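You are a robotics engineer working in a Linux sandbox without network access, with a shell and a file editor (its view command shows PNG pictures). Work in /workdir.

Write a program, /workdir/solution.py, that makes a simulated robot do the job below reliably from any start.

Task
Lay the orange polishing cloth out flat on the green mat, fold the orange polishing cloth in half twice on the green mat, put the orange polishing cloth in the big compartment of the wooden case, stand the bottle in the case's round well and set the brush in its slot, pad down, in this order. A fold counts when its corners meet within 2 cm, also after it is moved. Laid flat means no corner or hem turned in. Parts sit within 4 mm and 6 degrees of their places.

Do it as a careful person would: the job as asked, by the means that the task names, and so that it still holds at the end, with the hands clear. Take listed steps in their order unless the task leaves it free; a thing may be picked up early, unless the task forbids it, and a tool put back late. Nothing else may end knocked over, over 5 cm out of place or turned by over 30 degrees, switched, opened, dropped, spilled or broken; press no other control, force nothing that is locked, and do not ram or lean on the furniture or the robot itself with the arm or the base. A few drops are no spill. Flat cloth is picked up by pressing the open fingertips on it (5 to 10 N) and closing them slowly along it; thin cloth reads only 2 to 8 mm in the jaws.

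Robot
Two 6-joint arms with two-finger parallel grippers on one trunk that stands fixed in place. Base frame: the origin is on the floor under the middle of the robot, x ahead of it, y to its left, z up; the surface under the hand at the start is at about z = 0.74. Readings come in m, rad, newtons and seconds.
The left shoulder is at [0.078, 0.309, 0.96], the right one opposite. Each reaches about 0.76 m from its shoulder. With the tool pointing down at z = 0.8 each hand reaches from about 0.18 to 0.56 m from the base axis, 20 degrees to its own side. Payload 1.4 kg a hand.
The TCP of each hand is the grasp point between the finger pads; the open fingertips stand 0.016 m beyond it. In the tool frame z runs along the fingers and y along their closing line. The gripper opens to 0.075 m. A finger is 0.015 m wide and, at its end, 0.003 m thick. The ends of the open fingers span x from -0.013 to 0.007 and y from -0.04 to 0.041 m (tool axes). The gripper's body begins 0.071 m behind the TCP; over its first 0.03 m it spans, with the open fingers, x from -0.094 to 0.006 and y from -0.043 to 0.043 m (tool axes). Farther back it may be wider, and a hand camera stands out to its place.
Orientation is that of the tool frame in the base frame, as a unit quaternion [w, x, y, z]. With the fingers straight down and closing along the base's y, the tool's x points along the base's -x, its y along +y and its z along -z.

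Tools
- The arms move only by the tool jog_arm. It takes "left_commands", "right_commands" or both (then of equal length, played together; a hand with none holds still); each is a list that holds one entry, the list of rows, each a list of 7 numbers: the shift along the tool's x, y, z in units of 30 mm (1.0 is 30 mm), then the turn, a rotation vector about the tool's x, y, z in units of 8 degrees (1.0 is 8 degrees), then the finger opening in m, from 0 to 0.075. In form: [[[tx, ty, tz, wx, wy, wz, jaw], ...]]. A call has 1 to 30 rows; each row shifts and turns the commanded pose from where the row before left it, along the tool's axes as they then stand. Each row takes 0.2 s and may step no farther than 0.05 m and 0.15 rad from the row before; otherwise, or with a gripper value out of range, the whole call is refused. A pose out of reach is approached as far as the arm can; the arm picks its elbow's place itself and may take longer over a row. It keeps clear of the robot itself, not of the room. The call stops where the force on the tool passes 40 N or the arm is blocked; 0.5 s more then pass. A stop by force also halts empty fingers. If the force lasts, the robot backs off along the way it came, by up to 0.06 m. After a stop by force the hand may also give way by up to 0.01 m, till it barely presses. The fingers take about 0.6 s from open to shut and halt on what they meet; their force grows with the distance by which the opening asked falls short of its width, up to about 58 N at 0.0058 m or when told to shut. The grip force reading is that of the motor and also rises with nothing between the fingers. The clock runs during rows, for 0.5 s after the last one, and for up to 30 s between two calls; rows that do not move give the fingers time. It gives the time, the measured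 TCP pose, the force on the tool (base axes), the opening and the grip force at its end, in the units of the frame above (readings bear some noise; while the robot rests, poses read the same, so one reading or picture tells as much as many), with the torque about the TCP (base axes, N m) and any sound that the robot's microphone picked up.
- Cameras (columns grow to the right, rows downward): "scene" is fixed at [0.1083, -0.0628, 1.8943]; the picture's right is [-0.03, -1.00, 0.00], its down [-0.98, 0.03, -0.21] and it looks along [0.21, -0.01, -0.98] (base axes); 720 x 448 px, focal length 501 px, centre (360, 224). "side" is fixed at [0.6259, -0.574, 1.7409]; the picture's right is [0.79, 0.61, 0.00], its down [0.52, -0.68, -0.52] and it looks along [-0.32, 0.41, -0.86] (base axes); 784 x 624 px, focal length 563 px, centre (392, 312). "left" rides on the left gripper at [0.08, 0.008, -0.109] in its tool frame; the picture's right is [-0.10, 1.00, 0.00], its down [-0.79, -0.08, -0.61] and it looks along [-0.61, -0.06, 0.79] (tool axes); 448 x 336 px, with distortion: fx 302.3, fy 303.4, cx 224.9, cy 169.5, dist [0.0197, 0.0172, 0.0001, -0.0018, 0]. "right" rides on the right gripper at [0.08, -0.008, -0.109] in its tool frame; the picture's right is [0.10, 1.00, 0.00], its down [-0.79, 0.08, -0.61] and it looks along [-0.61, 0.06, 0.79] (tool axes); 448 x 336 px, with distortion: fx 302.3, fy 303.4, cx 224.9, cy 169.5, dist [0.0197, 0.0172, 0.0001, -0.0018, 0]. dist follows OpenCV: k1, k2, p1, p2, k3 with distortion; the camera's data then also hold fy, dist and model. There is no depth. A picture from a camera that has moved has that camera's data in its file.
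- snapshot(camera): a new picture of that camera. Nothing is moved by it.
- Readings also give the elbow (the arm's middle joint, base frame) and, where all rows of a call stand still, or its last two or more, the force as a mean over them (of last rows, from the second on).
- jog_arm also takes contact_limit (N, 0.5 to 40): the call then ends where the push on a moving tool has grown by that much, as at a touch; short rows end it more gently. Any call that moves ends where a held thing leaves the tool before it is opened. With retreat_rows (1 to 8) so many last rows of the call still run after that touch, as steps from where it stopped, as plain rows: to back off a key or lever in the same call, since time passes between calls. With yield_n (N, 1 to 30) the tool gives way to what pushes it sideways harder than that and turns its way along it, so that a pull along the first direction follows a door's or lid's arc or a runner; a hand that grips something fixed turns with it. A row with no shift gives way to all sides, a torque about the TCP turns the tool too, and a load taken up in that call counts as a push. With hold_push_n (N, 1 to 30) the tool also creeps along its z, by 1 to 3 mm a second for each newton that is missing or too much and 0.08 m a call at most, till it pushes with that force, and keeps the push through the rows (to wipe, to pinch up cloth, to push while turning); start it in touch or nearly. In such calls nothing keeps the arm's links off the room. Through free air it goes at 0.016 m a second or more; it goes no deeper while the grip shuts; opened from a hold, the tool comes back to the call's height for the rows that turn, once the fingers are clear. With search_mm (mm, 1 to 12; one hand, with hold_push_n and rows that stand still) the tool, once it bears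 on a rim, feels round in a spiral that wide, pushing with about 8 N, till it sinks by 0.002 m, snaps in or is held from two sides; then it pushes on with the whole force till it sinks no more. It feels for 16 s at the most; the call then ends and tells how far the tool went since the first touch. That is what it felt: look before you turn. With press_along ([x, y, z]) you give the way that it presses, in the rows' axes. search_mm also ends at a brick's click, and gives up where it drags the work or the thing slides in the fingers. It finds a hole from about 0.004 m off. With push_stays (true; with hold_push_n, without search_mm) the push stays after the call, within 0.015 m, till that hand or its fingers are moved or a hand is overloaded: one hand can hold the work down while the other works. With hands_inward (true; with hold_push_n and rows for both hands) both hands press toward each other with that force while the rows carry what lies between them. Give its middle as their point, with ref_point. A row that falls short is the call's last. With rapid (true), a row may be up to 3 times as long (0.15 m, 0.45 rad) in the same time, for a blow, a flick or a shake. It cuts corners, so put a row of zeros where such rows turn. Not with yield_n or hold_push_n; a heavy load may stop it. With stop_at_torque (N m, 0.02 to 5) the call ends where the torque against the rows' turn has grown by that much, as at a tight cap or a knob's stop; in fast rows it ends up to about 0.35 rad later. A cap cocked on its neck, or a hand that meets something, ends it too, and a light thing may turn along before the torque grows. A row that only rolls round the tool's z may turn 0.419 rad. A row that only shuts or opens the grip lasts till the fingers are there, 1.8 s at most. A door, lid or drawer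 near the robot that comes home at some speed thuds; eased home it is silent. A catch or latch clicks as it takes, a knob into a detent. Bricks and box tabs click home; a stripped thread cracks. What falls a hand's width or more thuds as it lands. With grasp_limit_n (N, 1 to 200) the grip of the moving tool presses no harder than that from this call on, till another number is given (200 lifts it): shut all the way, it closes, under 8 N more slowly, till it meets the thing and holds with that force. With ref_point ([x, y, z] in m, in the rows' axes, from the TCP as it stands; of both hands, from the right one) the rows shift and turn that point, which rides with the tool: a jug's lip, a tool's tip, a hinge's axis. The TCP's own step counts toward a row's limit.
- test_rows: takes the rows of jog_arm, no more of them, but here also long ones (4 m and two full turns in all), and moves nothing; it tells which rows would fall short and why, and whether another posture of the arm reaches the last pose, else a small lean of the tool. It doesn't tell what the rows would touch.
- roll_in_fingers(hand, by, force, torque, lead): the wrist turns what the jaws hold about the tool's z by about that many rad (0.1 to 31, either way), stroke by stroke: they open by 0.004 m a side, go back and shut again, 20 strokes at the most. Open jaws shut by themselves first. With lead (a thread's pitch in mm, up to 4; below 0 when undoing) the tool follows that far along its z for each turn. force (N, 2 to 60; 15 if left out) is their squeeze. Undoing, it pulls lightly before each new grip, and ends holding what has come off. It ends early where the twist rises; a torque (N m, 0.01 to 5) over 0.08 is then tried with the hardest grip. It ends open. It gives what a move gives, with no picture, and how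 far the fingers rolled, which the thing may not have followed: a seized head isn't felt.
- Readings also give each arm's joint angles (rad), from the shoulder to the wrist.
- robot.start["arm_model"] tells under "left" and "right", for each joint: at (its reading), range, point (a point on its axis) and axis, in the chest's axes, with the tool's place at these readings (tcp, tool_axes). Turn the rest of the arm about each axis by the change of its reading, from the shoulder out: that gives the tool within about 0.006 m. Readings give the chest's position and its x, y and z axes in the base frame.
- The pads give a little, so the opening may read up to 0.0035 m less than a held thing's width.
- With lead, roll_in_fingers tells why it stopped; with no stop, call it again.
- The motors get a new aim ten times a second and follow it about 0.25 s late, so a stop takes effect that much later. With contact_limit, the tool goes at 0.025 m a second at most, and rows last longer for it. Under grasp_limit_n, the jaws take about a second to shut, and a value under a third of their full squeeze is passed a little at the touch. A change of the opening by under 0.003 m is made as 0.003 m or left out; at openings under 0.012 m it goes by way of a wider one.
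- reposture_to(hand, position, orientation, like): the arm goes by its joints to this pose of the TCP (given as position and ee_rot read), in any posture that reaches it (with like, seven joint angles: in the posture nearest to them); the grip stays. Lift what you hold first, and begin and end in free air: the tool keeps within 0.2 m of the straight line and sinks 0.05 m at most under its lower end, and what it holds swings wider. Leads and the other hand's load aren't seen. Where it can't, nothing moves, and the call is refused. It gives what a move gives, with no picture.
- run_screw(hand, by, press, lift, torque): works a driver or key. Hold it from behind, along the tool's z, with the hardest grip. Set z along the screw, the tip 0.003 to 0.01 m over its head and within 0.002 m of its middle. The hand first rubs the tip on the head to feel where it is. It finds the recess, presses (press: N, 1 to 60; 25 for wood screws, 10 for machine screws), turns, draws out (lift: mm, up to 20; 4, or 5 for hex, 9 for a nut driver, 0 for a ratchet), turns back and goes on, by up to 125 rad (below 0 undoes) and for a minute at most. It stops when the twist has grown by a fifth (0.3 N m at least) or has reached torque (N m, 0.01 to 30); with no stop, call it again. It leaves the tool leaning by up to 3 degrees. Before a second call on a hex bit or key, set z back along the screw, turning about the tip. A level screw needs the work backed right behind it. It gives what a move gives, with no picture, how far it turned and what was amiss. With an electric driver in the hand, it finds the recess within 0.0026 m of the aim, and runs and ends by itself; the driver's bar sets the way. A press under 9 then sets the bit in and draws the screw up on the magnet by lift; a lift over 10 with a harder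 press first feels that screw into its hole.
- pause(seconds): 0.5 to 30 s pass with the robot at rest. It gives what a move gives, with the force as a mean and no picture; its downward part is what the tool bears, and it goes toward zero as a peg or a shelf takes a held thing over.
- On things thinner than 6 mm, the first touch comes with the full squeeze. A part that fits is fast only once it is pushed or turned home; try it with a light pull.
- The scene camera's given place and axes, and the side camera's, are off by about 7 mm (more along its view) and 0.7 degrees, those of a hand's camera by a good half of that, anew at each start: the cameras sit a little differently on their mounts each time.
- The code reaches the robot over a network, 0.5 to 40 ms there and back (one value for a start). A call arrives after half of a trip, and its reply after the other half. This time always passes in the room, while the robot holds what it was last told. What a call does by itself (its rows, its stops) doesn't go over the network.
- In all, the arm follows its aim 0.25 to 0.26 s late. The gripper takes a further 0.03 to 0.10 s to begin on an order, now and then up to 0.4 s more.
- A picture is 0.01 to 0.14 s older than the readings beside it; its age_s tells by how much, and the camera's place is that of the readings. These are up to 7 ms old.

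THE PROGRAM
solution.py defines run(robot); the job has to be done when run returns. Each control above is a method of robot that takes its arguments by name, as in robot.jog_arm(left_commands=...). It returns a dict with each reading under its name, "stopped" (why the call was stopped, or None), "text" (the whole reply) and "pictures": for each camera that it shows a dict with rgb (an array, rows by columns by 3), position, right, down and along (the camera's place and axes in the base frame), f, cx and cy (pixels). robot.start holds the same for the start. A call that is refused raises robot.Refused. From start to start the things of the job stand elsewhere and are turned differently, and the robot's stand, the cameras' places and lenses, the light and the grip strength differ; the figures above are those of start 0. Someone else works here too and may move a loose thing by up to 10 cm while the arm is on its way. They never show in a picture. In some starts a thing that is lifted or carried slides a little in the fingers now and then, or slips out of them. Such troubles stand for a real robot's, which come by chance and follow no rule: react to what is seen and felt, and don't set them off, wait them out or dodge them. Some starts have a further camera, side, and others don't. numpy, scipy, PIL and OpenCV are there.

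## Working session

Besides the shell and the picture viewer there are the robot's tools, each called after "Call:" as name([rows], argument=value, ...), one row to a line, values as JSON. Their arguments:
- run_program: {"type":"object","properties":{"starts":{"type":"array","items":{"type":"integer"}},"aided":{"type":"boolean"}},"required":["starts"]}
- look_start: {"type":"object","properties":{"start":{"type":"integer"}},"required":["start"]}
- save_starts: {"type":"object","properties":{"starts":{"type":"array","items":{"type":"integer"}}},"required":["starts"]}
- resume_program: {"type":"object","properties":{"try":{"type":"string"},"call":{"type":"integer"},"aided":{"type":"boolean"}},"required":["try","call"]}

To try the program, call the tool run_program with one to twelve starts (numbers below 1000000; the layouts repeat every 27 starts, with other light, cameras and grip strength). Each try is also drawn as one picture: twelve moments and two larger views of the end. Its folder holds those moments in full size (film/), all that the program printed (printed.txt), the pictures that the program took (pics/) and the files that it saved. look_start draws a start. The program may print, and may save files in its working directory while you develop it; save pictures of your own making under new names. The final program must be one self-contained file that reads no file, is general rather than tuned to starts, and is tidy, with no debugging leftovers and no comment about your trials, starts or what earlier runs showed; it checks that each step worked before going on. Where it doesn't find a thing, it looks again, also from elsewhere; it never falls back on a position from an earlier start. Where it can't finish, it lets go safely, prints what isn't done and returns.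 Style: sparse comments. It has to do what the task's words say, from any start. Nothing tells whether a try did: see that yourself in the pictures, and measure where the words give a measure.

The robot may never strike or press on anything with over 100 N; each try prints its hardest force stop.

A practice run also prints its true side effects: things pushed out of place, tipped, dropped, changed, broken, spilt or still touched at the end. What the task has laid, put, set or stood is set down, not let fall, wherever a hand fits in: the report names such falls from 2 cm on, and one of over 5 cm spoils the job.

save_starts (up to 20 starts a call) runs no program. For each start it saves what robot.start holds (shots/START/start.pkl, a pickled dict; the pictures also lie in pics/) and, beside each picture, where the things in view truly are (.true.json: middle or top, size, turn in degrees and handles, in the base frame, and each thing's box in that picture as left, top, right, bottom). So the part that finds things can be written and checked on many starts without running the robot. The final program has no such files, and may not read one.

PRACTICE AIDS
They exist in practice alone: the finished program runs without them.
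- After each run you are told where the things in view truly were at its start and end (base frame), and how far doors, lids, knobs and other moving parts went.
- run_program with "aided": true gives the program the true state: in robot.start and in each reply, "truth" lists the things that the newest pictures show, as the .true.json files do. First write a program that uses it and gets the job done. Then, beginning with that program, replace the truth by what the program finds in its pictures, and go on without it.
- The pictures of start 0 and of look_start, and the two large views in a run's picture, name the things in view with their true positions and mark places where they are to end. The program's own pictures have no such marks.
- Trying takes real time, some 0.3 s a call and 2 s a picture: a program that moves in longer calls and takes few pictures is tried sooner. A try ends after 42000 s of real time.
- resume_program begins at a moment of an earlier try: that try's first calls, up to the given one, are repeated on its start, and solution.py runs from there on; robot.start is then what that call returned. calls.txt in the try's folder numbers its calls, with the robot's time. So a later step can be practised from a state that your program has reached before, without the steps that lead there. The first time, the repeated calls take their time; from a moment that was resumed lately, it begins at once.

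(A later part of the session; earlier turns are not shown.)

```bash
cd /workdir && cat src/a_core.py
```

```text
"""Spread, fold and pack the polishing cloth, then stow the bottle and the brush."""
import re
from contextlib import suppress
from itertools import chain, product

import cv2
import numpy as np
from scipy import ndimage as ndi
from scipy.optimize import least_squares
from scipy.spatial import ConvexHull
from scipy.spatial.transform import Rotation

TABLE = 0.74
MAT_HALF = np.array([0.15, 0.18])
OPEN = 0.075
TIP = 0.016
UP = np.array([0.0, 0.0, 1.0])
DOWN = np.diag([-1.0, 1.0, -1.0])


class Failed(Exception):
    pass


class Setback(Failed):
    """A step went wrong in a way that another try may mend."""


def must(done, what="a move was cut short"):
    if not done:
        raise Setback(what)


# ---------------------------------------------------------------- geometry

def rot(v):
    return cv2.Rodrigues(np.array(v, float))[0]


def rotvec(R):
    return Rotation.from_matrix(R).as_rotvec()


def norm(v):
    return float(np.linalg.norm(v))


def unit(v):
    v = np.asarray(v, float)
    return v / (np.linalg.norm(v, axis=-1, keepdims=True) + 1e-12)


def heading(v):
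    return float(np.arctan2(v[1], v[0]))


def way(angle):
    return np.array([np.cos(angle), np.sin(angle)])


def wrap(angle, period=2 * np.pi):
    return (angle + period / 2) % period - period / 2


def at(xy, height=0.0):
    return np.array([xy[0], xy[1], TABLE + height])


def tool(yaw, tilt=0.0, lean=0.0):
    """Fingers down, closing across `yaw`; tilt swings them towards `yaw`, lean to its left."""
    return rot([0, 0, yaw]) @ rot([lean, 0, 0]) @ rot([0, -tilt, 0]) @ DOWN


def blend(a, b, t):
    return a[0] + (b[0] - a[0]) * t, a[1] @ rot(rotvec(a[1].T @ b[1]) * t)


class View:
    """A picture with the pose of its camera."""

    def __init__(self, pic):
        self.rgb = np.asarray(pic["rgb"])
        self.pos = np.array(pic["position"], float)
        axes = np.array([pic["right"], pic["down"], pic["along"]], float).T
        self.R = Rotation.from_matrix(axes).as_matrix()
        self.K = np.array([[pic["f"], 0, pic["cx"] - 0.5],
                           [0, pic.get("fy", pic["f"]), pic["cy"] - 0.5], [0, 0, 1]], float)
        self.dist = np.array(pic.get("dist", np.zeros(5)), float)
        self.hidden = np.zeros(self.rgb.shape[:2], np.uint8)

    def hide(self, points):
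        hull = cv2.convexHull(np.round(self.project(points)).astype(np.int32))
        cv2.fillConvexPoly(self.hidden, hull, 1)
        cv2.polylines(self.hidden, [hull], True, 1, 4)

    def tones(self, pixels):
        tones = chroma(self.rgb, 0.6 * pixels) * np.float32([2, 1.5, 1])
        return np.where(self.hidden[..., None], np.nan, tones)

    def rays(self, uv):
        uv = np.asarray(uv, float).reshape(-1, 1, 2)
        flat = cv2.undistortPoints(uv, self.K, self.dist).reshape(-1, 2)
        return unit(np.c_[flat, np.ones(len(flat))])

    def hit(self, uv, height=0.0):
        d = self.rays(uv) @ self.R.T
        return self.pos + d * ((TABLE + height - self.pos[2]) / np.minimum(d[:, 2], -1e-3))[:, None]

    def project(self, points):
        c = (np.asarray(points, float) - self.pos) @ self.R
        z = np.maximum(c[..., 2], 1e-3)
        x, y = np.clip(c[..., 0] / z, -3, 3), np.clip(c[..., 1] / z, -3, 3)
        k1, k2, p1, p2, k3 = self.dist
        r2 = np.minimum(x * x + y * y, 1.5)
        gain = 1 + r2 * (k1 + r2 * (k2 + r2 * k3))
        u = x * gain + 2 * p1 * x * y + p2 * (r2 + 2 * x * x)
        v = y * gain + p1 * (r2 + 2 * y * y) + 2 * p2 * x * y
        uv = np.stack([u * self.K[0, 0] + self.K[0, 2], v * self.K[1, 1] + self.K[1, 2]], -1)
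        uv[c[..., 2] < 1e-3] = -1e4
        return uv

    def sample(self, image, points, fill=0.0):
        """Values of `image` where these 3-D points (a 2-D array of them) appear."""
        uv = self.project(points).astype(np.float32)
        return cv2.remap(image.astype(np.float32), uv[..., 0], uv[..., 1], cv2.INTER_LINEAR,
                         borderValue=(fill,) * 4)


class Grid:
    """A square raster on the table: rows run along x, columns along y."""

    def __init__(self, centre, half, step):
        self.step = step
        self.origin = np.array(centre[:2], float) - half
        n = int(round(2 * half / step)) + 1
        self.xy = self.origin + np.stack(np.mgrid[:n, :n], -1) * step

    def points(self, height=0.0):
        return np.dstack([self.xy, np.full(self.xy.shape[:2], TABLE + height)])

    def cell(self, xy):
        return (np.asarray(xy, float)[..., :2] - self.origin) / self.step

    def value(self, image, xy):
        c = self.cell(xy)
        flat = ndi.map_coordinates(image.astype(np.float32), c.reshape(-1, 2).T, order=1)
        return flat.reshape(c.shape[:-1])


# ---------------------------------------------------------------- arms

REST = np.array([0, 0, np.pi / 2, np.pi / 2, np.pi / 2, 0])
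LOW = np.array([-2.58, -1.53, 0.50, -1.535, 0.035, -2.059])
HIGH = np.array([2.58, 2.05, 3.05, 1.535, 3.106, 2.059])
WRIST = np.array([-0.044, 0, -0.1663])
FINGERTIPS = np.array([[0.0056, -0.0396, TIP], [0.0056, 0.0396, TIP]])
FINGER = [np.array([(x, y, z) for z, low, high, thick in part for x in (low, high) for y in (0, thick)]) for part in (
    ((TIP, -0.013, 0.007, 0.004), (-0.005, -0.02, 0.008, 0.008)),
    ((-0.005, -0.02, 0.008, 0.008), (-0.07, -0.04, 0.02, 0.03)))]
SAG = np.radians([0, 0.033, 0.06, 0.22, 0.2, 0])
STIFFNESS = np.array([80, 80, 80, 10, 10, 10])
PLAY = np.radians([0, 0, 0, 0.08, 0.14, 0])
# base shift and tilt, six joint zeros, camera shift and turn, the base's own share of shift and yaw
PRIOR = np.array([0.02, 0.012, 0.003, 0.004, 0.014, 0.012, 0.008, 0.01, 0.05, 0.025, 0.06,
                  0.006, 0.004, 0.007, 0.007, 0.005, 0.005, 0.006, 0.006, 0.012])


class Arm:
    """Kinematics of one arm, as read from the motors and as calibrated against the mat."""

    def __init__(self, side, start):
        self.side = side
        self.sign = s = 1 if side == "left" else -1
        self.base = np.array([0.06, 0.3 * s])
        self.pivots = np.array([[0.06, 0, 0.9191], [0.08, 0, 0.96], [0.08, 0, 1.224], [0.325, 0, 1.284],
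                                [0.3645, 0, 1.21], [0.325, 0, 1.1747]]) + [0, 0.3 * s, 0]
        self.axes = np.array([[0, 0, -s], [0, 1, 0], [0, 1, 0], [0, 1, 0], [s, 0, 0], [0, 0, s]], float)
        self.rest_tcp = np.array([0.281, 0.3 * s, 1.0437])
        self.lens = np.array([0.0802, 0.0078, -0.1102] if s > 0 else [0.0792, -0.0067, -0.1089])
        self.lens_axes = rot(np.radians([-28.45, -31.36, 91.71] if s > 0 else [-30.55, -27.72, 81.04]))
        self.error = np.zeros(len(PRIOR))
        self.jaw = OPEN
        self.holding = 0.0
        self.body = 0.0
        self.astray = False
        self.read(start)
        self.command = self.reading

    def read(self, reply):
        w, x, y, z = reply[self.side + "_ee_rot"]
        self.reading = (np.array(reply[self.side + "_position"], float),
                        Rotation.from_quat([x, y, z, w]).as_matrix())
        self.q = np.array(reply[self.side + "_joint angles"], float)[[0, 1, 3, 4, 5, 6]]
        self.width = reply[self.side + "_grip_width"]
        self.grip = reply[self.side + "_grasp_force"]
        self.force = np.array(reply.get(self.side + "_mean force", reply[self.side + "_wrist_force"]), float)

    def chain(self, q, R=np.eye(3), t=np.zeros(3)):
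        pivots, axes = np.zeros((6, 3)), np.zeros((6, 3))
        for i, (o, a) in enumerate(zip(self.pivots, self.axes)):
            pivots[i], axes[i] = R @ o + t, R @ a
            turn = rot(a * (q[i] - REST[i]))
            R, t = R @ turn, t + R @ (o - turn @ o)
        return (R @ self.rest_tcp + t, R @ DOWN), pivots, axes

    def joints(self, pose):
        """Joint angles for a pose, and how far each stays inside its range."""
        p, R = pose
        w = p + R @ WRIST - [*self.base, 0.96]
        yaw = np.arctan2(w[1], w[0])
        M = rot([0, 0, -yaw]) @ R @ DOWN
        pitch, swing = np.arctan2(M[0, 2], M[2, 2]), np.arcsin(np.clip(-M[1, 2], -1, 1))
        roll = np.arctan2(M[1, 0], M[1, 1])
        r, z = np.hypot(w[0], w[1]) - 0.02 + 0.074 * np.sin(pitch), w[2] + 0.074 * np.cos(pitch)
        upper, fore = 0.264, np.hypot(0.245, 0.06)
        c = (r * r + z * z - upper ** 2 - fore ** 2) / (2 * upper * fore)
        bend = np.arccos(np.clip(c, -1, 1))
        shoulder = np.arctan2(r, z) - np.arctan2(fore * np.sin(bend), upper + fore * np.cos(bend))
        elbow = bend - np.arctan2(0.245, 0.06)
        s = self.sign
        q = np.array([-s * yaw, shoulder, elbow, pitch - shoulder - elbow, s * swing, s * roll]) + REST
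        slack = q - LOW
        slack[2] = 1.07 * (0.966 - c)
        return q, np.minimum(slack, HIGH - q)

    def true_chain(self, q):
        (p, R), o, a = self.chain(q)
        wrist = p + R @ WRIST
        masses = np.array([1.2, 1.0, 0.45, 0.4, 0.35, 0.75])
        centres = np.array([(o[1] + o[2]) / 2, (o[2] + o[3]) / 2, o[3], (o[3] + wrist) / 2, wrist,
                            p + R @ [-0.035, 0, -0.09]])
        load = np.zeros(6)
        for i, first in ((1, 0), (2, 1), (3, 3), (4, 4)):
            arm = masses[first:] @ (centres[first:] - o[i])
            load[i] = 9.81 * (a[i, 1] * arm[0] - a[i, 0] * arm[1])
        e = self.error
        # Of the base's error, less shows as the elbow straightens; the mat's share of it stays.
        own, tilt = np.array([e[6:9] @ [-0.084, 0.18, 0.24] + e[17], e[18], e[2]]), np.array([e[3], e[4], 0])
        lever, slip = np.cross(a[2], o[3] - o[2]), own + np.cross(tilt, o[3] - o[0])
        shown = (1 + (slip @ (o[3] - o[1]) / (0.155 * abs(lever @ (o[3] - o[1])) + 1e-5)) ** 20) ** -0.05
        R = rot(shown * tilt - (1 - shown) * e[19] * UP)
        q = q + e[5:11] + SAG * load + PLAY * np.tanh(load / 0.1)
        return self.chain(q, R, e[:3] - (1 - shown) * own + o[0] - R @ o[0])

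    def true(self, pose):
        """Where the tool really is when the motors read `pose`."""
        q = self.joints(pose)[0]
        (p0, R0), (p1, R1) = self.chain(q)[0], self.true_chain(q)[0]
        return p1 + pose[0] - p0, R1 @ rot(rotvec(R0.T @ pose[1]))

    def nominal(self, pose):
        guess = pose
        for _ in range(6):
            p, R = self.true(guess)
            guess = guess[0] + pose[0] - p, rot(rotvec(pose[1] @ R.T @ guess[1]))
            if norm(pose[0] - p) < 0.0005:
                break
        return guess

    def margin(self, pose):
        rough = self.joints(pose)[1].min()
        return self.joints(self.nominal(pose))[1].min() if -0.2 < rough < 0.35 else rough

    @property
    def pose(self):
        return self.true(self.reading)

    @property
    def aim(self):
        return self.true(self.command)

    def pressing(self, pose, newtons, point=(0, 0, TIP)):
        """The command under which this point of the tool at `pose` bears straight down with this force."""
        q = self.joints(self.nominal(pose))[0]
        (p, R), o, a = self.chain(q)
        return self.chain(q - newtons * np.cross(a, p + R @ point - o)[:, 2] / STIFFNESS)[0]

    def bearing(self, xy):
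        return heading(np.asarray(xy)[:2] - self.base)

    def camera(self, pose):
        e = self.error
        return pose[0] + pose[1] @ (self.lens + e[11:14]), pose[1] @ self.lens_axes @ rot(e[14:17])

    def place(self, view):
        """Gives a hand picture the true pose of its camera."""
        if not hasattr(view, "reading"):
            R = view.R @ self.lens_axes.T
            view.reading = (view.pos - R @ self.lens, R)
        view.tool = self.true(view.reading)
        view.pos, view.R = self.camera(view.tool)
        return view

    def slopes(self, view):
        """The twist of the camera for a change of each part of the error."""
        q, error, twists = self.joints(view.reading)[0], self.error, []
        p0, R0 = self.camera(self.true_chain(q)[0])
        for self.error in error + 1e-4 * np.eye(len(error)):
            p, R = self.camera(self.true_chain(q)[0])
            twists.append([*(p - p0), *(R @ R0.T)[[2, 0, 1], [1, 2, 0]]])
        self.error = error
        return np.array(twists).T / 1e-4

    def calibrate(self, views, mat):
        edges = [(v, v.rays(uv)) for v in views for uv in [mat_edge(v)] if len(uv) > 10]
        tips = find_fingertips(views)
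        if len(edges) < 4:
            return False
        loose = np.linalg.inv(np.diag(np.repeat([0.0004, 0.0012], 3) ** 2))
        for k in range(18):
            H, g = np.diag(1 / PRIOR ** 2), -self.error / PRIOR ** 2
            misses = []
            for view, rays in edges:
                self.place(view)
                r, J = mat.misfit(view.pos, view.R, rays)
                misses.append(np.abs(r))
                T = self.slopes(view)
                Jw = J / (1.44 * (1 + (r / max(1.0, 40 * 0.75 ** k)) ** 2))[:, None]
                keep = T.T @ loose @ np.linalg.inv(loose + J.T @ Jw)
                H += keep @ J.T @ Jw @ T
                g -= keep @ Jw.T @ r
            for tip, ray in zip(FINGERTIPS, tips):
                axes = self.lens_axes @ rot(self.error[14:17])
                c = axes.T @ (tip - self.lens - self.error[11:14])
                P = np.array([[1, 0, -c[0] / c[2]], [0, 1, -c[1] / c[2]]]) / c[2] / 0.0018
                J = np.zeros((2, len(PRIOR)))
                J[:, 11:14], J[:, 14:17] = -P @ axes.T, P @ np.cross(np.eye(3), c)
                r = (c[:2] / c[2] - ray[:2] / ray[2]) / 0.0018
                w = 1 / (1 + (norm(r) / max(4.0, 100 * 0.5 ** k)) ** 2)
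                H += w * J.T @ J
                g -= w * J.T @ r
            self.error = self.error + np.linalg.solve(H, g) * min(1, 4 * 0.82 ** k)
        for view in views:
            self.place(view)
        self.fit = np.median(np.concatenate(misses))
        return self.fit < 0.8


def find_fingertips(views):
    light = np.median([v.rgb.astype(np.float32).sum(2) for v in views], 0)
    found = []
    for left in (90, 250):
        patch = light[85:190, left:left + 110]
        dark = cv2.resize(patch, None, fx=4, fy=4) < np.percentile(patch, [3, 60]).mean()
        v, u = np.nonzero(largest(dark))
        top = v < v.min() + 6
        found.append([(u[top].mean() + 0.5) / 4 - 0.5 + left, v.min() / 4 + 84.5])
    return views[0].rays(found)


def largest(mask):
    labels, count = ndi.label(mask)
    return labels == np.argmax(np.bincount(labels[mask])) if count else mask


# ---------------------------------------------------------------- the mat

def greenness(rgb, blur=0.8):
    im = cv2.GaussianBlur(rgb.astype(np.float32), (0, 0), blur)
    light = im.sum(2) + 10
    green = (im[..., 1] - im[..., 0]) / light
    return green, light, (green > 0.03) & (im[..., 1] > im[..., 2]) & (light > 120)


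def chroma(rgb, blur=0.7):
    """Redness, yellowness and brightness, all as logarithms."""
    log = np.log(cv2.GaussianBlur(rgb.astype(np.float32), (0, 0), blur) + 4)
    return np.dstack([log[..., 0] - log[..., 1], log[..., 1] - log[..., 2], log[..., 0]])


def mat_edge(view):
    """Sub-pixel points where the mat meets the bare table."""
    green, light, mask = greenness(view.rgb)
    mask = cv2.morphologyEx(mask.astype(np.uint8), cv2.MORPH_OPEN, np.ones((3, 3), np.uint8))
    steps = np.arange(-5, 5.01, 0.5)
    found = [np.zeros((0, 2))]
    for c in cv2.findContours(mask, cv2.RETR_EXTERNAL, cv2.CHAIN_APPROX_NONE)[0]:
        if cv2.contourArea(c) < 300:
            continue
        c = c[:, 0].astype(float)
        t = unit(np.roll(c, -4, 0) - np.roll(c, 4, 0))
        out = np.c_[-t[:, 1], t[:, 0]]
        P = c[:, None] + out[:, None] * steps[:, None]
        G, L = (ndi.map_coordinates(a, [P[..., 1], P[..., 0]], order=1) for a in (green, light))
        good = (G[:, 0] > 0.05) & (G[:, -1] < -0.04) & (G[:, -1] > -0.19) & (L.min(1) > 0.65 * L[:, 0])
        D = G * L
        f = (D - D[:, -1:]) / (D[:, :1] - D[:, -1:] + 1e-6)
        i, n = np.maximum(np.argmax(f < 0.5, 1), 1), np.arange(len(c))
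        k = steps[i - 1] + 0.5 * (f[n, i - 1] - 0.5) / (f[n, i - 1] - f[n, i] + 1e-6)
        found.append((c + out * k[:, None])[good][::3])
    return np.vstack(found)


class Mat:
    """The mat is the common reference of all cameras and both arms."""

    def __init__(self, centre, yaw):
        self.centre, self.yaw = np.array(centre, float), yaw
        self.R = rot([0, 0, yaw])

    def point(self, x, y):
        return self.centre + self.R[:2, :2] @ [x, y]

    def local(self, xy):
        return (np.asarray(xy)[..., :2] - self.centre) @ self.R[:2, :2]

    def misfit(self, pos, R, rays):
        """Miss of each ray from the nearest edge, in pixels, and its slope by a twist of the camera."""
        d = rays @ R.T
        P = pos + d * ((TABLE - pos[2]) / np.minimum(d[:, 2], -1e-3))[:, None]
        local = self.local(P)
        over = np.abs(local) - MAT_HALF
        axis, n = np.argmax(over, 1), np.arange(len(P))
        out, along = self.R.T[axis] * np.sign(local[n, axis])[:, None], self.R.T[1 - axis]
        m = np.cross(P - out * over[n, axis][:, None] - pos, along)
        far = np.linalg.norm(m, axis=1, keepdims=True)
        scale = 302 * np.sign((m * out).sum(1))[:, None]
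        return (m * d * scale / far).sum(1), np.c_[np.cross(d, along), np.cross(d, m)] * scale / far

    def table_colour(self, views):
        grid = Grid(self.centre, 0.3, 0.004)
        over = (np.abs(self.local(grid.xy)) - MAT_HALF).max(-1)
        ring = (over > 0.015) & (over < 0.08) & (self.local(grid.xy)[..., 0] > -0.1)
        seen = np.vstack([v.sample(chroma(v.rgb), grid.points(), np.nan)[ring] for v in views])
        seen = seen[np.isfinite(seen[:, 0])]
        return np.median(seen[(seen[:, 0] > 0.08) & (seen[:, 0] < 0.42) & (seen[:, 2] > 4.3)], 0)

    def table_edge(self, views):
        """The x of the table's near edge: where the colour of the bare strip before the mat ends."""
        xs = -MAT_HALF[0] - np.arange(0.012, 0.12, 0.001)
        points = np.array([[at(self.point(x, y)) for y in np.arange(-0.25, 0.2, 0.005)] for x in xs])
        found = []
        for view in views:
            tones = view.sample(chroma(view.rgb), points)
            bare = np.abs(tones[0] - self.table_colour([view])).sum(-1) < 0.5
            found += list(xs[np.argmax(np.abs(tones - tones[0]).sum(-1) > 0.45, 0)][bare])
        return float(np.median(found))

    def align(self, view):
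        """Corrects the pose of a fixed camera."""
        rays = view.rays(mat_edge(view))
        if len(rays) < 30:
            return
        pos, R, x = view.pos, view.R, np.zeros(6)
        sigma = np.repeat([0.012, 0.012], 3)
        for k in range(10):
            r, J = self.misfit(pos + x[:3], rot(x[3:]) @ R, rays)
            Jw = J / (0.3 * (1 + (r / max(0.4, 10 * 0.5 ** k)) ** 2))[:, None]
            x -= np.linalg.solve(J.T @ Jw + np.diag(1 / sigma ** 2), Jw.T @ r + x / sigma ** 2)
        view.pos, view.R = pos + x[:3], rot(x[3:]) @ R


def find_mat(views):
    fits = []
    for view in views:
        grid = Grid([0.5, 0.0], 0.6, 0.004)
        seen = largest(ndi.binary_opening(view.sample(greenness(view.rgb)[2], grid.points()) > 0.5))
        if seen.sum() * grid.step ** 2 < 0.5 * 4 * MAT_HALF.prod():
            continue
        centre, size, angle = cv2.minAreaRect(grid.xy[seen].astype(np.float32))
        if np.abs(np.sort(size) - 2 * MAT_HALF).max() < 0.025:
            yaw = np.radians(angle) + (np.pi / 2 if size[0] > size[1] else 0)
            fits.append([*centre, wrap(yaw, np.pi)])
    if fits:
        x, y, yaw = np.mean(fits, 0)
        return Mat([x, y], yaw)
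    return None


# ---------------------------------------------------------------- motion

class Rig:
    """Both arms and all cameras, in the frame that the mat defines."""

    def __init__(self, robot):
        self.robot = robot
        self.left, self.right = self.arms = [Arm(side, robot.start) for side in ("left", "right")]
        self.fixed = {name: None for name in ("scene", "side") if name in robot.start["pictures"]}
        self.mat = self.edge = self.case = None
        self.wood = {}
        self.obstacles = []
        self.curl = 0.003

    def other(self, arm):
        return self.left if arm is self.right else self.right

    def read(self, reply):
        for arm in self.arms:
            arm.read(reply)
        for arm in self.arms:
            if arm.holding and arm.width < arm.holding:
                arm.holding = 0.0
                raise Setback("the %s hand lost its hold" % arm.side)

    def jog(self, steps, **options):
        """Plays the first steps in one call; returns how many are behind it, and why it ended early if it did."""
        rows, done, after = {arm: [] for arm in steps[0]}, 0, []
        while done < len(steps) and len(after) < 30:
            parts = 1
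            for arm, ((p, R), _) in steps[done].items():
                p0, R0 = arm.command
                parts = max(parts, np.ceil(max(norm(p - p0) / 0.048, norm(rotvec(R0.T @ R)) / 0.145)))
            for arm, (pose, arm.jaw) in steps[done].items():
                (p0, R0), (p, R) = arm.command, blend(arm.command, pose, 1 / parts)
                row = np.r_[R0.T @ (p - p0) / 0.03, np.degrees(rotvec(R0.T @ R)) / 8]
                rows[arm].append([*np.where(np.abs(row) < 1e-6, 0, row).tolist(), float(arm.jaw)])
                arm.command = p, R
            done += parts == 1
            after.append((done, {arm: arm.command for arm in rows}))
        reply = self.robot.jog_arm(**{arm.side + "_commands": [rows[arm]] for arm in rows}, **options)
        halt = reply["stopped"] or "".join(re.findall(r".*out of reach.*", reply["text"]))
        if halt:
            row = re.search(r"row (\d+)", halt)
            done, poses = after[min(int(row.group(1)), len(after)) - 1 if row else -1]
            for arm in rows:
                arm.read(reply)
                arm.command = arm.reading if reply["stopped"] or arm.side + " hand" in halt else poses[arm]
                arm.astray = True
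        self.read(reply)
        return done, halt

    def send(self, plan, **options):
        """Plays lists of (nominal pose, jaw); returns whether all of it was carried out, or very nearly."""
        steps = [{arm: own[min(i, len(own) - 1)] for arm, own in plan.items()}
                 for i in range(max(len(own) for own in plan.values()))]
        halts = 0
        while steps:
            done, halt = self.jog(steps, **options)
            if halt:
                halts += 1
                short = [float(metres) for metres in re.findall(r"short by ([\d.]+) m", halt)]
                if halts > 6 or "left the tool" not in halt and max(short, default=1) > 0.02:
                    return False
                done = done if short else max(done - 1, 0)
            steps = steps[done:]
        return True

    def move(self, goals, speed=0.2, jaw=None, rest=0, **options):
        """Takes each arm through its list of true poses, all in step, on straight lines."""
        goals = {arm: [poses] if isinstance(poses, tuple) else poses for arm, poses in goals.items()}
        plan = {arm: [] for arm in goals}
        last = {arm: arm.aim for arm in goals}
        for i in range(max(len(poses) for poses in goals.values())):
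            ends = {arm: poses[min(i, len(poses) - 1)] for arm, poses in goals.items()}
            count = max(max(norm(ends[a][0] - last[a][0]) / (0.2 * min(speed, 0.21)),
                            norm(rotvec(last[a][1].T @ ends[a][1])) / min(0.125, speed)) for a in goals)
            count = max(1, int(np.ceil(count)))
            for arm in goals:
                width = arm.jaw if jaw is None else jaw
                plan[arm] += [(arm.nominal(blend(last[arm], ends[arm], (k + 1) / count)), width)
                              for k in range(count)]
            last = ends
        for steps in plan.values():
            steps += steps[-1:] * rest
        return self.send(plan, **options)

    def swing(self, goals, jaw=None, rest=1):
        """Like move, but through free air by the joints, so that no pose on the way is out of reach."""
        spans = {arm: (arm.joints(arm.command)[0], arm.joints(arm.nominal(pose))[0]) for arm, pose in goals.items()}
        count = 1
        for arm, (q0, q1) in spans.items():
            poses = [arm.chain(q0 + (q1 - q0) * t)[0] for t in np.linspace(0, 1, 9)]
            for (p0, R0), (p1, R1) in zip(poses, poses[1:]):
                count = max(count, int(np.ceil(8 * max(norm(p1 - p0) / 0.045, norm(rotvec(R0.T @ R1)) / 0.14))))
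        plan = {}
        for arm, (q0, q1) in spans.items():
            q1 = np.clip(q1, LOW + 0.02, HIGH - 0.02)
            plan[arm] = [(arm.chain(q0 + (q1 - q0) * min(k + 1, count) / count)[0], arm.jaw if jaw is None else jaw)
                         for k in range(count + rest)]
        return self.send(plan)

    def grip(self, arms, jaw, rows=1, **options):
        return self.send({arm: [(arm.command, arm.jaw + (jaw - arm.jaw) * (k + 1) / rows) for k in range(rows)]
                          for arm in arms}, **options)

    def look(self, camera):
        name = camera.side if isinstance(camera, Arm) else camera
        view = View(self.robot.snapshot(camera=name)["pictures"][name])
        view.wood = self.wood.get(name)
        if isinstance(camera, Arm):
            camera.place(view)
            view.hidden[262:, 70:] = 1
            for side, part in product((1, -1), FINGER):
                view.hide(view.tool[0] + ((part + [0, camera.width / 2, 0]) * [1, side, 1]) @ view.tool[1].T)
        elif self.fixed[name] is not None:
            view.pos, view.R = self.fixed[name]
        return view

    def overview(self):
        return [self.look(name) for name in self.fixed]

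    def home(self, arm, aside=0.52):
        return np.r_[arm.base + 0.242 * way(aside * arm.sign), 0.98], tool((aside - 0.07) * arm.sign, 0.1)

    def park(self, *arms):
        """A halted call leaves the commanded pose in doubt; at home it is set anew."""
        arms = arms or self.arms
        if self.swing({arm: self.home(arm) for arm in arms}):
            for arm in (arm for arm in arms if arm.astray):
                x, y, z, w = Rotation.from_matrix(arm.command[1]).as_quat()
                with suppress(self.robot.Refused):
                    self.read(self.robot.reposture_to(hand=arm.side, position=arm.command[0].tolist(),
                                                      orientation=[w, x, y, z], like=np.insert(arm.q, 2, 0).tolist()))
                    arm.astray = False

    def survey_poses(self, arm, count):
        """Well spread poses from which the hand camera sees the edges of the mat."""
        options = []
        for yaw, tilt, lean, far in product(np.linspace(-1.2, 1.2, 9), np.linspace(-0.4, 0.5, 6),
                                            (-0.35, 0, 0.35), (0.33, 0.40, 0.47)):
            R = tool(arm.bearing(self.mat.centre) + yaw, tilt, lean)
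            sight = R @ unit([-0.4, 0, 0.9])
            p = at(self.mat.centre) - far * sight - R @ arm.lens
            q, slack = arm.joints((p, R))
            if slack.min() > 0.1 and sight[2] < -0.6 and p[2] > 0.9 and p[0] > 0.24 and p[1] * arm.sign > -0.14:
                options.append((q * [2, 1.5, 1.5, 1, 1.5, 0.7], (p, R)))
        chosen = [min(options, key=lambda o: o[0][5])]
        while len(chosen) < count:
            chosen.append(max(options, key=lambda o: min(norm(o[0] - c[0]) for c in chosen)))
        poses = [pose for _, pose in sorted(chosen, key=lambda o: o[0][5])]
        yaw = -arm.sign * arm.bearing(self.mat.centre)
        first, last = (arm.chain([yaw + 0.35 * s, 0.93, 0.63, 1.44, np.pi / 2 + 0.3 * s, 1.25 * s])[0] for s in (-1, 1))
        return [first, *poses, last]

    def calibrate(self):
        self.park()
        for aside in (0.75, 1.0, None):
            views = self.overview()
            self.mat = find_mat(views)
            if self.mat:
                break
            must(aside, "the mat is not to be seen")
            self.swing({arm: self.home(arm, aside) for arm in self.arms})
        for name, view in zip(self.fixed, views):
            self.mat.align(view)
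            self.fixed[name] = view.pos, view.R
            self.wood[name] = self.mat.table_colour([view])
        self.edge = self.mat.table_edge(views)
        for arm in self.arms:
            views = []
            for count in (8, 13):
                for pose in self.survey_poses(arm, count):
                    self.swing({arm: pose})
                    views.append(self.look(arm))
                if arm.calibrate(views, self.mat):
                    break
            else:
                raise Failed("the %s hand's camera does not agree with the mat" % arm.side)
            self.wood[arm.side] = self.mat.table_colour(views)
            self.park(arm)
```

```bash
cd /workdir && cat src/c_see.py src/dev.py src/h_run.py; cat tools/story.py
```

```text
# ---------------------------------------------------------------- seeing the cloth

SIDE = 0.25
FLAT, STRIP, SQUARE = (SIDE, SIDE), (SIDE / 2, SIDE), (SIDE / 2, SIDE / 2)


def grow(mask, size):
    return cv2.dilate(mask.astype(np.uint8), np.ones((size, size), np.uint8)) > 0


def cloth_pixels(view, dimmest=-1.2):
    """Masks of the cloth and of the bare table or mat; everything else hides the table."""
    red, yellow, light = np.moveaxis(chroma(view.rgb) - view.wood, -1, 0)
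    cloth = (red > 0.09 + 0.3 * np.maximum(yellow, 0)) & (light > dimmest)
    mat = red < -0.42
    border = grow(cloth, 5) & grow(mat, 5)
    cloth |= border & (red > -0.1) & (yellow > -0.25) & ~grow(~cloth & ~border & (np.abs(red) < 0.1), 3)
    bare = (mat | border | (np.abs(red - 0.3 * yellow) < 0.1) & (yellow > -0.17) & (light > -1.1)) & ~cloth
    return cloth & (view.hidden == 0), bare & (view.hidden == 0)


class Corner:
    """A bend of the outline, with straight lines fitted to both its sides."""

    def __init__(self, shape, index):
        ring, step = shape.ring, shape.spacing
        self.index = index
        self.sides, self.lengths, lines, rough, known = [], [], [], [], []
        for sense in (1, -1):
            run = (index + sense * np.arange(int(0.27 / step))) % len(ring)
            near = slice(int(0.007 / step), int(0.034 / step))
            mean, along = fit_line(ring[run[near]])
            lines.append((mean, along))
            rough.append(np.std(cross(along, ring[run[near]] - mean)))
            known.append(shape.sure[run[:near.stop]].mean())
            length = 0.034
            while length < 0.26 and shape.sure[run[int(length / step)]]:
                points = ring[run[near.start:int((length + 0.008) / step)]]
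                mean, along = fit_line(points)
                if np.abs(cross(along, points - mean)).max() > 0.002 + 0.015 * length:
                    break
                length += 0.008
            self.sides.append(lines[-1][1])
            self.lengths.append(length)
        (p, u), (q, v) = lines
        self.angle = np.arccos(np.clip(u @ v, -1, 1))
        self.xy = p + u * cross(q - p, v) / cross(u, v) if abs(cross(u, v)) > 0.3 else ring[index]
        self.inward = unit(u + v)
        self.blunt = np.linalg.norm(ring - self.xy, axis=1).min()
        self.rough, self.known = max(rough), min(known)
        self.cost = ((self.angle - np.pi / 2) / 0.17) ** 2 + (self.blunt / (0.001 + shape.grain)) ** 2
        self.cost += (self.rough / 0.0007) ** 2 + 10 * (1 - self.known) + sum(0.03 / n for n in self.lengths)


def cross(a, b):
    return a[..., 0] * b[..., 1] - a[..., 1] * b[..., 0]


def fit_line(points):
    mean = points.mean(0)
    along = np.linalg.svd(points - mean, full_matrices=False)[2][0]
    return mean, along * np.sign(along @ (points[-1] - points[0]) + 1e-12)


class Shape:
    """The cloth's outline on the table, as these views show it."""

    def __init__(self, views, grid, hidden=(), height=0.001, dimmest=-1.2):
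        self.grid, points = grid, grid.points(height)
        seen, free = [], []
        for view in views:
            cloth, bare = cloth_pixels(view, dimmest)
            seen.append(view.sample(cv2.GaussianBlur(cloth.astype(np.float32), (0, 0), 0.6), points))
            free.append(view.sample(cv2.GaussianBlur(bare.astype(np.float32), (0, 0), 0.6), points))
        self.grain = min(norm(v.pos - points[len(points) // 2, len(points) // 2]) / v.K[0, 0] for v in views)
        self.bare = np.max(free, 0) > 0.5
        mask = (np.max(seen, 0) > 0.5) & ~self.bare
        for centre, half, _ in hidden:
            mask &= (np.abs(grid.xy - centre) > half).any(-1)
        self.mask = ndi.binary_fill_holes(largest(ndi.binary_opening(mask, iterations=1)))
        self.area = self.mask.sum() * grid.step ** 2
        self.corners = []
        if self.area < 0.001:
            return
        self.centre = grid.xy[self.mask].mean(0)
        ring = cv2.findContours(self.mask.astype(np.uint8), cv2.RETR_EXTERNAL, cv2.CHAIN_APPROX_NONE)[0][0][:, 0, ::-1]
        ring = ndi.gaussian_filter1d(grid.origin + ring * grid.step, 1.0, axis=0, mode="wrap")
        run = np.r_[0, np.cumsum(np.linalg.norm(np.roll(ring, -1, 0) - ring, axis=1))]
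        self.spacing = 0.001
        even = np.arange(0, run[-1], self.spacing)
        ring = np.stack([np.interp(even, run, np.r_[c, c[0]]) for c in ring.T], 1)
        self.ring = ring = ring if cross(ring, np.roll(ring, -1, 0)).sum() > 0 else ring[::-1]
        along = unit(np.roll(ring, -8, 0) - np.roll(ring, 8, 0))
        self.inward = np.c_[-along[:, 1], along[:, 0]]
        self.sure = grid.value(self.bare, ring - self.inward * (0.002 + 1.5 * self.grain)) > 0.5
        ahead, behind = unit(np.roll(ring, -18, 0) - ring), unit(ring - np.roll(ring, 18, 0))
        bend = np.arctan2(cross(behind, ahead), (behind * ahead).sum(1))
        peaks = np.nonzero((bend > 0.6) & (bend == ndi.maximum_filter1d(bend, 25, mode="wrap")))[0]
        self.corners = sorted((Corner(self, i) for i in peaks), key=lambda c: c.cost)

    def depth(self):
        """How far each place lies inside the outline."""
        return (ndi.distance_transform_edt(self.mask) - ndi.distance_transform_edt(~self.mask)) * self.grid.step

    def deepest(self, among=True):
        return self.grid.xy.reshape(-1, 2)[np.argmax(self.depth() * among)]

    def box(self):
        """The four outermost points, by their signs along x and y, and how far the outline strays from their sides."""
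        yaw = wrap(np.radians(cv2.minAreaRect(self.ring.astype(np.float32))[2]), np.pi / 2)
        keys = (1, 1), (-1, 1), (-1, -1), (1, -1)
        points = np.array([self.ring[np.argmax(self.ring @ way(yaw + heading(key)))] for key in keys])
        outside = cross(self.ring[:, None] - points, unit(np.roll(points, -1, 0) - points)).max(1)
        return dict(zip(keys, points)), np.abs(outside).max()

    def misfit(self, size, curl=0.0):
        """The pose of the rectangle of this size that fits best, and the outline's greatest distance from it.
        Corners that curl up look short, so they get this allowance."""
        centre, half = self.centre, np.array(size) / 2
        yaw = wrap(np.radians(cv2.minAreaRect(self.ring.astype(np.float32))[2]), np.pi / 2)
        for _ in range(4):
            axes = rot([0, 0, yaw])[:2, :2]
            local = (self.ring - centre) @ axes
            over = np.abs(local) - half
            out = axes.T[np.argmax(over, 1)] * np.sign(local[np.arange(len(local)), np.argmax(over, 1)])[:, None]
            step = np.linalg.lstsq(np.c_[out, cross(self.ring - centre, out)], over.max(1), rcond=None)[0]
            centre, yaw = centre + step[:2], yaw + step[2]
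        blunt = [np.linalg.norm(local - half * key, axis=1).min() - self.grain for key in product((-1, 1), repeat=2)]
        stray = np.abs(over.max(1)) - curl * (over.min(1) > -0.03)
        return centre, yaw, max(stray.max(), max(blunt) - curl)

    def fits(self, size, within):
        return self.area > 0.7 * size[0] * size[1] and self.misfit(size)[2] < within


# ---- DEV
import pickle, base64, time as _time
np.set_printoptions(precision=3, suppress=True, linewidth=170)
import builtins
def print(*a, **k):
    with open('log.txt', 'a') as f: builtins.print(*a, file=f, **k)
LIMIT = 600
class Spy:
    def __init__(s, robot):
        s.r = robot; s.start = robot.start; s.Refused = robot.Refused; s.truth = {}; s.n = 0; s.t = 0
        s.note(robot.start)
    def note(s, r):
        for x in r.get('truth', []): s.truth[x['name']] = x
        s.t = r.get('time', s.t)
    def __getattr__(s, k):
        def f(**kw):
            if s.t > LIMIT: raise Failed('dev limit')
            r = getattr(s.r, k)(**kw); s.n += 1; s.note(r)
            if k == 'jog_arm':
                for l in r['text'].split('\n'):
                    if 'out of reach' in l: print('   !', s.n, l[:170])
                if r['stopped'] and 'contact_limit' not in kw: print('   ! stopped', s.n, r['stopped'][11:90], [f.name for f in __import__('traceback').extract_stack()][-5:-2], r['left_wrist_force'], r['right_wrist_force'], r['left_position'], r['right_position'])
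            return r
        return f
def tru(rig, P):
    P = np.array(P, float); m = np.array(rig.robot.truth['green mat']['top'])
    P[..., :2] = (P[..., :2] - m[:2]) @ rig.mat.R[:2, :2].T + rig.mat.centre
    return P
def own(rig): return tru(rig, rig.robot.truth['orange polishing cloth']['own_corners'])
def mm(v): return np.round(np.asarray(v) * 1000).astype(int).tolist()
_states = {}
def checkpoint(rig, **extra):
    _states[rig.robot.n] = dict(mat=(rig.mat.centre, rig.mat.yaw), fixed=rig.fixed, wood=rig.wood, obstacles=rig.obstacles, case=rig.case and (rig.case.p, rig.case.R), extra=extra, truth=dict(rig.robot.truth),
        arms=[(a.error, a.command, a.jaw, a.holding, a.body) for a in rig.arms])
    pickle.dump(_states, open('state.pkl', 'wb'))
def say(rig, what, look=False, **extra):
    if look: keep(rig, what, rig.overview()[::-1])
    checkpoint(rig, **extra)
    t = rig.robot.truth.get('orange polishing cloth')
    if t is None or what in ('over', 'stowed', 'cal'): print('[%d %.0fs] %s' % (rig.robot.n, rig.robot.t, what)); return
    print('[%d %.0fs] %s open %.2f top %d' % (rig.robot.n, rig.robot.t, what, t['lies_open'], 1000 * (t['top_z'] - TABLE)),
          str(mm(own(rig) - at(rig.mat.centre))).replace(' ', ''), 'w', mm([a.width * 10 for a in rig.arms]))
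    if t['top_z'] < 0.7: raise Failed('fell')
def begin(robot):
    rig = Rig(Spy(robot))
    if RESUME:
        now = np.r_[rig.left.reading[0], rig.right.reading[0]]
        def off(z):
            a, b = z[1]['truth'].get('orange polishing cloth'), rig.robot.truth.get('orange polishing cloth')
            return norm(np.r_[z[1]['arms'][0][1][0], z[1]['arms'][1][1][0]] - now) + (norm(np.array(a['own_corners']) - b['own_corners']) if b else 0)
        n, s = min(pickle.loads(base64.b64decode(RESUME)), key=off)
        if 'orange polishing cloth' not in rig.robot.truth:
            rig.robot.snapshot(camera='scene'); n, s = min(pickle.loads(base64.b64decode(RESUME)), key=off); n += 1
        rig.mat = Mat(*s['mat']); rig.fixed = s['fixed']; rig.robot.n = n
        rig.robot.truth = {**s['truth'], **rig.robot.truth}
        for a, z in zip(rig.arms, s['arms']): a.error, a.command, a.jaw, a.holding, a.body = z
        for a in rig.arms: a.error = np.r_[a.error, 0, 0, 0][:20]; a.holding *= not (a.holding < 0.001 and a.width > 0.015)
        rig.wood, rig.obstacles = s['wood'], s['obstacles']
        rig.extra = s['extra']; rig.edge = -0.185
        if s.get('case'): rig.case = Case(*s['case'])
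        if not any(a.holding for a in rig.arms) and all(tip(a)[2] > 0.15 for a in rig.arms):
            for a in rig.arms: a.astray = True; a.command = a.nominal(rig.home(a))
            rig.park()
    else:
        rig.calibrate(); say(rig, 'cal')
    return rig
real_run = run
def spreadof(rig):
    c = own(rig); return '%d/%d' % (mm(np.linalg.norm(c[:, None, :2] - c[:, :2], axis=2).max()), mm(np.linalg.norm(c[:, None] - c, axis=2).max()))
def run(robot):
    try: main(robot)
    except Exception:
        import traceback; print('EXC', traceback.format_exc().strip().split('\n')[-1], [(f.name, f.lineno) for f in traceback.extract_tb(__import__('sys').exc_info()[2])][1:-2])
_data = []; _moved = []
def keep(rig, label, views, **extra):
    t = rig.robot.truth.get('orange polishing cloth')
    _data.append(dict(label=label, n=rig.robot.n, views=[dict(v.__dict__) for v in views], mat=(rig.mat.centre, rig.mat.yaw), own=own(rig) if t else None,
                      truth=dict(rig.robot.truth), tips=[tip(a) if a.holding else None for a in rig.arms], **extra))
    pickle.dump(_data[-1], open('d%03d.pkl' % len(_data), 'wb'))
def tell(rig, what, thing, view=None):
    name = {'Bottle': 'cleaner bottle', 'Brush': 'record brush', 'Case': 'wooden case'}[type(thing).__name__]
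    t = rig.robot.truth.get(name)
    if view is not None: keep(rig, what, [view], thing=(type(thing).__name__, thing.p, thing.R))
    if t is None: print('  [%d] %s %s' % (rig.robot.n, what, name), mm(thing.p), 's%.2f' % thing.score); return
    c = thing.p + thing.R[:, 2] * {'Bottle': 0.049, 'Brush': 0.015, 'Case': 0.018}[type(thing).__name__]
    T = tru(rig, t['centre'])
    cs = rig.robot.truth.get('wooden case')
    print('  [%d] %-9s %-6s err %s s%.2f tilt %.1f/%s yaw %.1f/%s' % (rig.robot.n, what, name.split()[-1], np.round((c - T) * 1000, 1), thing.score, np.degrees(np.arccos(min(1, thing.R[2, 2]))), t['tilt'],
          np.degrees(heading(thing.R[:, 0]) - rig.mat.yaw), t['yaw'] + 90), 'in case', mm(np.array(t['centre']) - [*cs['centre'][:2], TABLE]) if cs else '')
def shot(rig, arm, label): keep(rig, label, [rig.look(arm)])
def all3(rig, label, third='side'):
    for cam in (rig.left, rig.right, third if third in rig.fixed else 'scene'): shot(rig, cam, label)
def closeups(rig, what):
    rig.park(); views = rig.overview()[::-1]
    c = at(tru(rig, rig.robot.truth['orange polishing cloth']['centre']))
    keep(rig, what, views + [inspect(rig, rig.left, c, 0.17)])
    rig.park(); say(rig, what)

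def rel(rig, name, yaw, cam=None):
    shot(rig, cam or rig.right, 'f'); checkpoint(rig); c = own(rig); Rz = rot([0, 0, yaw])
    c = c[getattr(rig, 'order', [0, 1, 2, 3])]
    print('  [%d] %-6s' % (rig.robot.n, name), spreadof(rig), str(mm(((c[1:] - c[0]) @ Rz))).replace(' ', ''), 'b', mm([*rig.mat.local(c[0]), c[0, 2] - TABLE]))
def ordered(rig):
    c = rig.mat.local(own(rig)); c -= c.mean(0)
    rig.order = [int(np.argmax(c @ k)) for k in ((1, 1), (-1, 1), (-1, -1), (1, -1))]


# ---------------------------------------------------------------- the job

def job(rig):
    """Yields what is still to be done, before each step."""
    yield "the cloth, the bottle and the brush"
    rig.calibrate()
    locate_case(rig)
    say(rig, 'cal')  # DEV
    fold_and_pack(rig)
    yield "the bottle and the brush"
    stow(rig, Bottle)
    yield "the brush"
    stow(rig, Brush)
    yield "the bottle"
    if not is_stowed(rig, Bottle):
        stow(rig, Bottle)
    yield "the cloth"
    must(is_packed(rig), "it no longer lies folded in the case")


def run(robot):
    rig, left_over = Rig(robot), None
    try:
        for left_over in job(rig):
            pass
        print("The cloth, the bottle and the brush are in the case.")
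    except (Failed, robot.Refused) as trouble:
        print("Not put away: %s (%s)." % (left_over, trouble))
    for finish in (put_down, put_down):
        with suppress(Failed, robot.Refused):
            return finish(rig)
import sys,glob,re
for pat in sys.argv[1:]:
  for d in sorted(glob.glob('/workdir/runs/'+pat),key=lambda s:(s.split('_')[0],int(s.split('start')[1]))):
    out=[]
    for l in open(d+'/log.txt'):
        l=l.strip(); m=re.match(r'\[(\d+)(?: (\d+)s)?\] +(.*)',l); n,t,b=m.groups() if m else (None,None,l)
        w=re.search(r' w \[(\d+), (\d+)\]',l); w=w.groups() if w else None
        if b.startswith('trail'): out.append('t'+b.split()[3][2:4])
        elif b.startswith('lying'): out.append('ly'+b.split()[1])
        elif b.startswith('free'): out.append('a%s@%s'%(b.split()[2].replace('0.','.'),n))
        elif b.startswith('stretch'): out.append('m'+b.split()[2])
        elif b.startswith('relay'): out.append('FLIP' if b.split()[1]=='1' else 'rl')
        elif b.startswith('no tool'): out.append('notool')
        elif b.startswith('not there'): out.append('nothere')
        elif b.startswith('pinched1'): out.append('\n  F1@%s,%ss w%s/%s'%(n,t,*w))
        elif b.startswith('down1'): out.append('>%s/%s'%w)
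        elif b.startswith('shut2'): out.append('P2w%s@%s'%(l.split()[-1],n))
        elif b.startswith('begun'): out.append('L'+w[0])
        elif b.startswith('arch'): out.append('R%s@%s'%(w[1],n))
        elif b.startswith('shut tilt'): out.append('wedge%s@%s'%(w[0],n))
        elif re.match('fold_once|fold_twice|pack',b):
            z=re.search(r'\[(\d+), (\d+), (\d+)\]',b); c=eval(re.search(r'\[\[.*\]\]',b).group(0))
            import numpy as np; c=np.array(c)[:,:2]; D=np.sort(np.linalg.norm(c[:,None]-c,axis=2),1)
            k=b.split()[0]
            out.append('%s@%s(fit%s gap%d)'%(k.split('_')[-1],n,z.group(2 if k=='fold_once' else 3) if z else '-',D[:,1 if k=='fold_once' else 3].max()))
        elif b.startswith('spread') and out[-1][:4] in ('twic','once'): out.append(re.search(r'\[.*\]',b).group(0).replace(' ',''))
        elif b.startswith('bay'): out.append('BAY '+b[4:].replace(', ',','))
        elif b.startswith('setback'): out.append('{'+' '.join(b.split()[2:])+'}')
        elif b.startswith('Spreading') or b.startswith('Trying'): out.append('{'+b.split(': ')[1]+'}'+'\n '*b.startswith('Spr'))
        elif b.startswith('!'): out.append('!'+(b[2:] if 'stopped' in b and 'left the tool' not in b else b[2:28])[:210].replace(', ',','))
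        elif re.match('Not put|The cloth, the|EXC|SLIPPED|stowed|unmoved|PACKED',b): out.append(b[:200 if b[0]!='P' else 18])
    print(d.split('/')[-1],' '.join(out))
```

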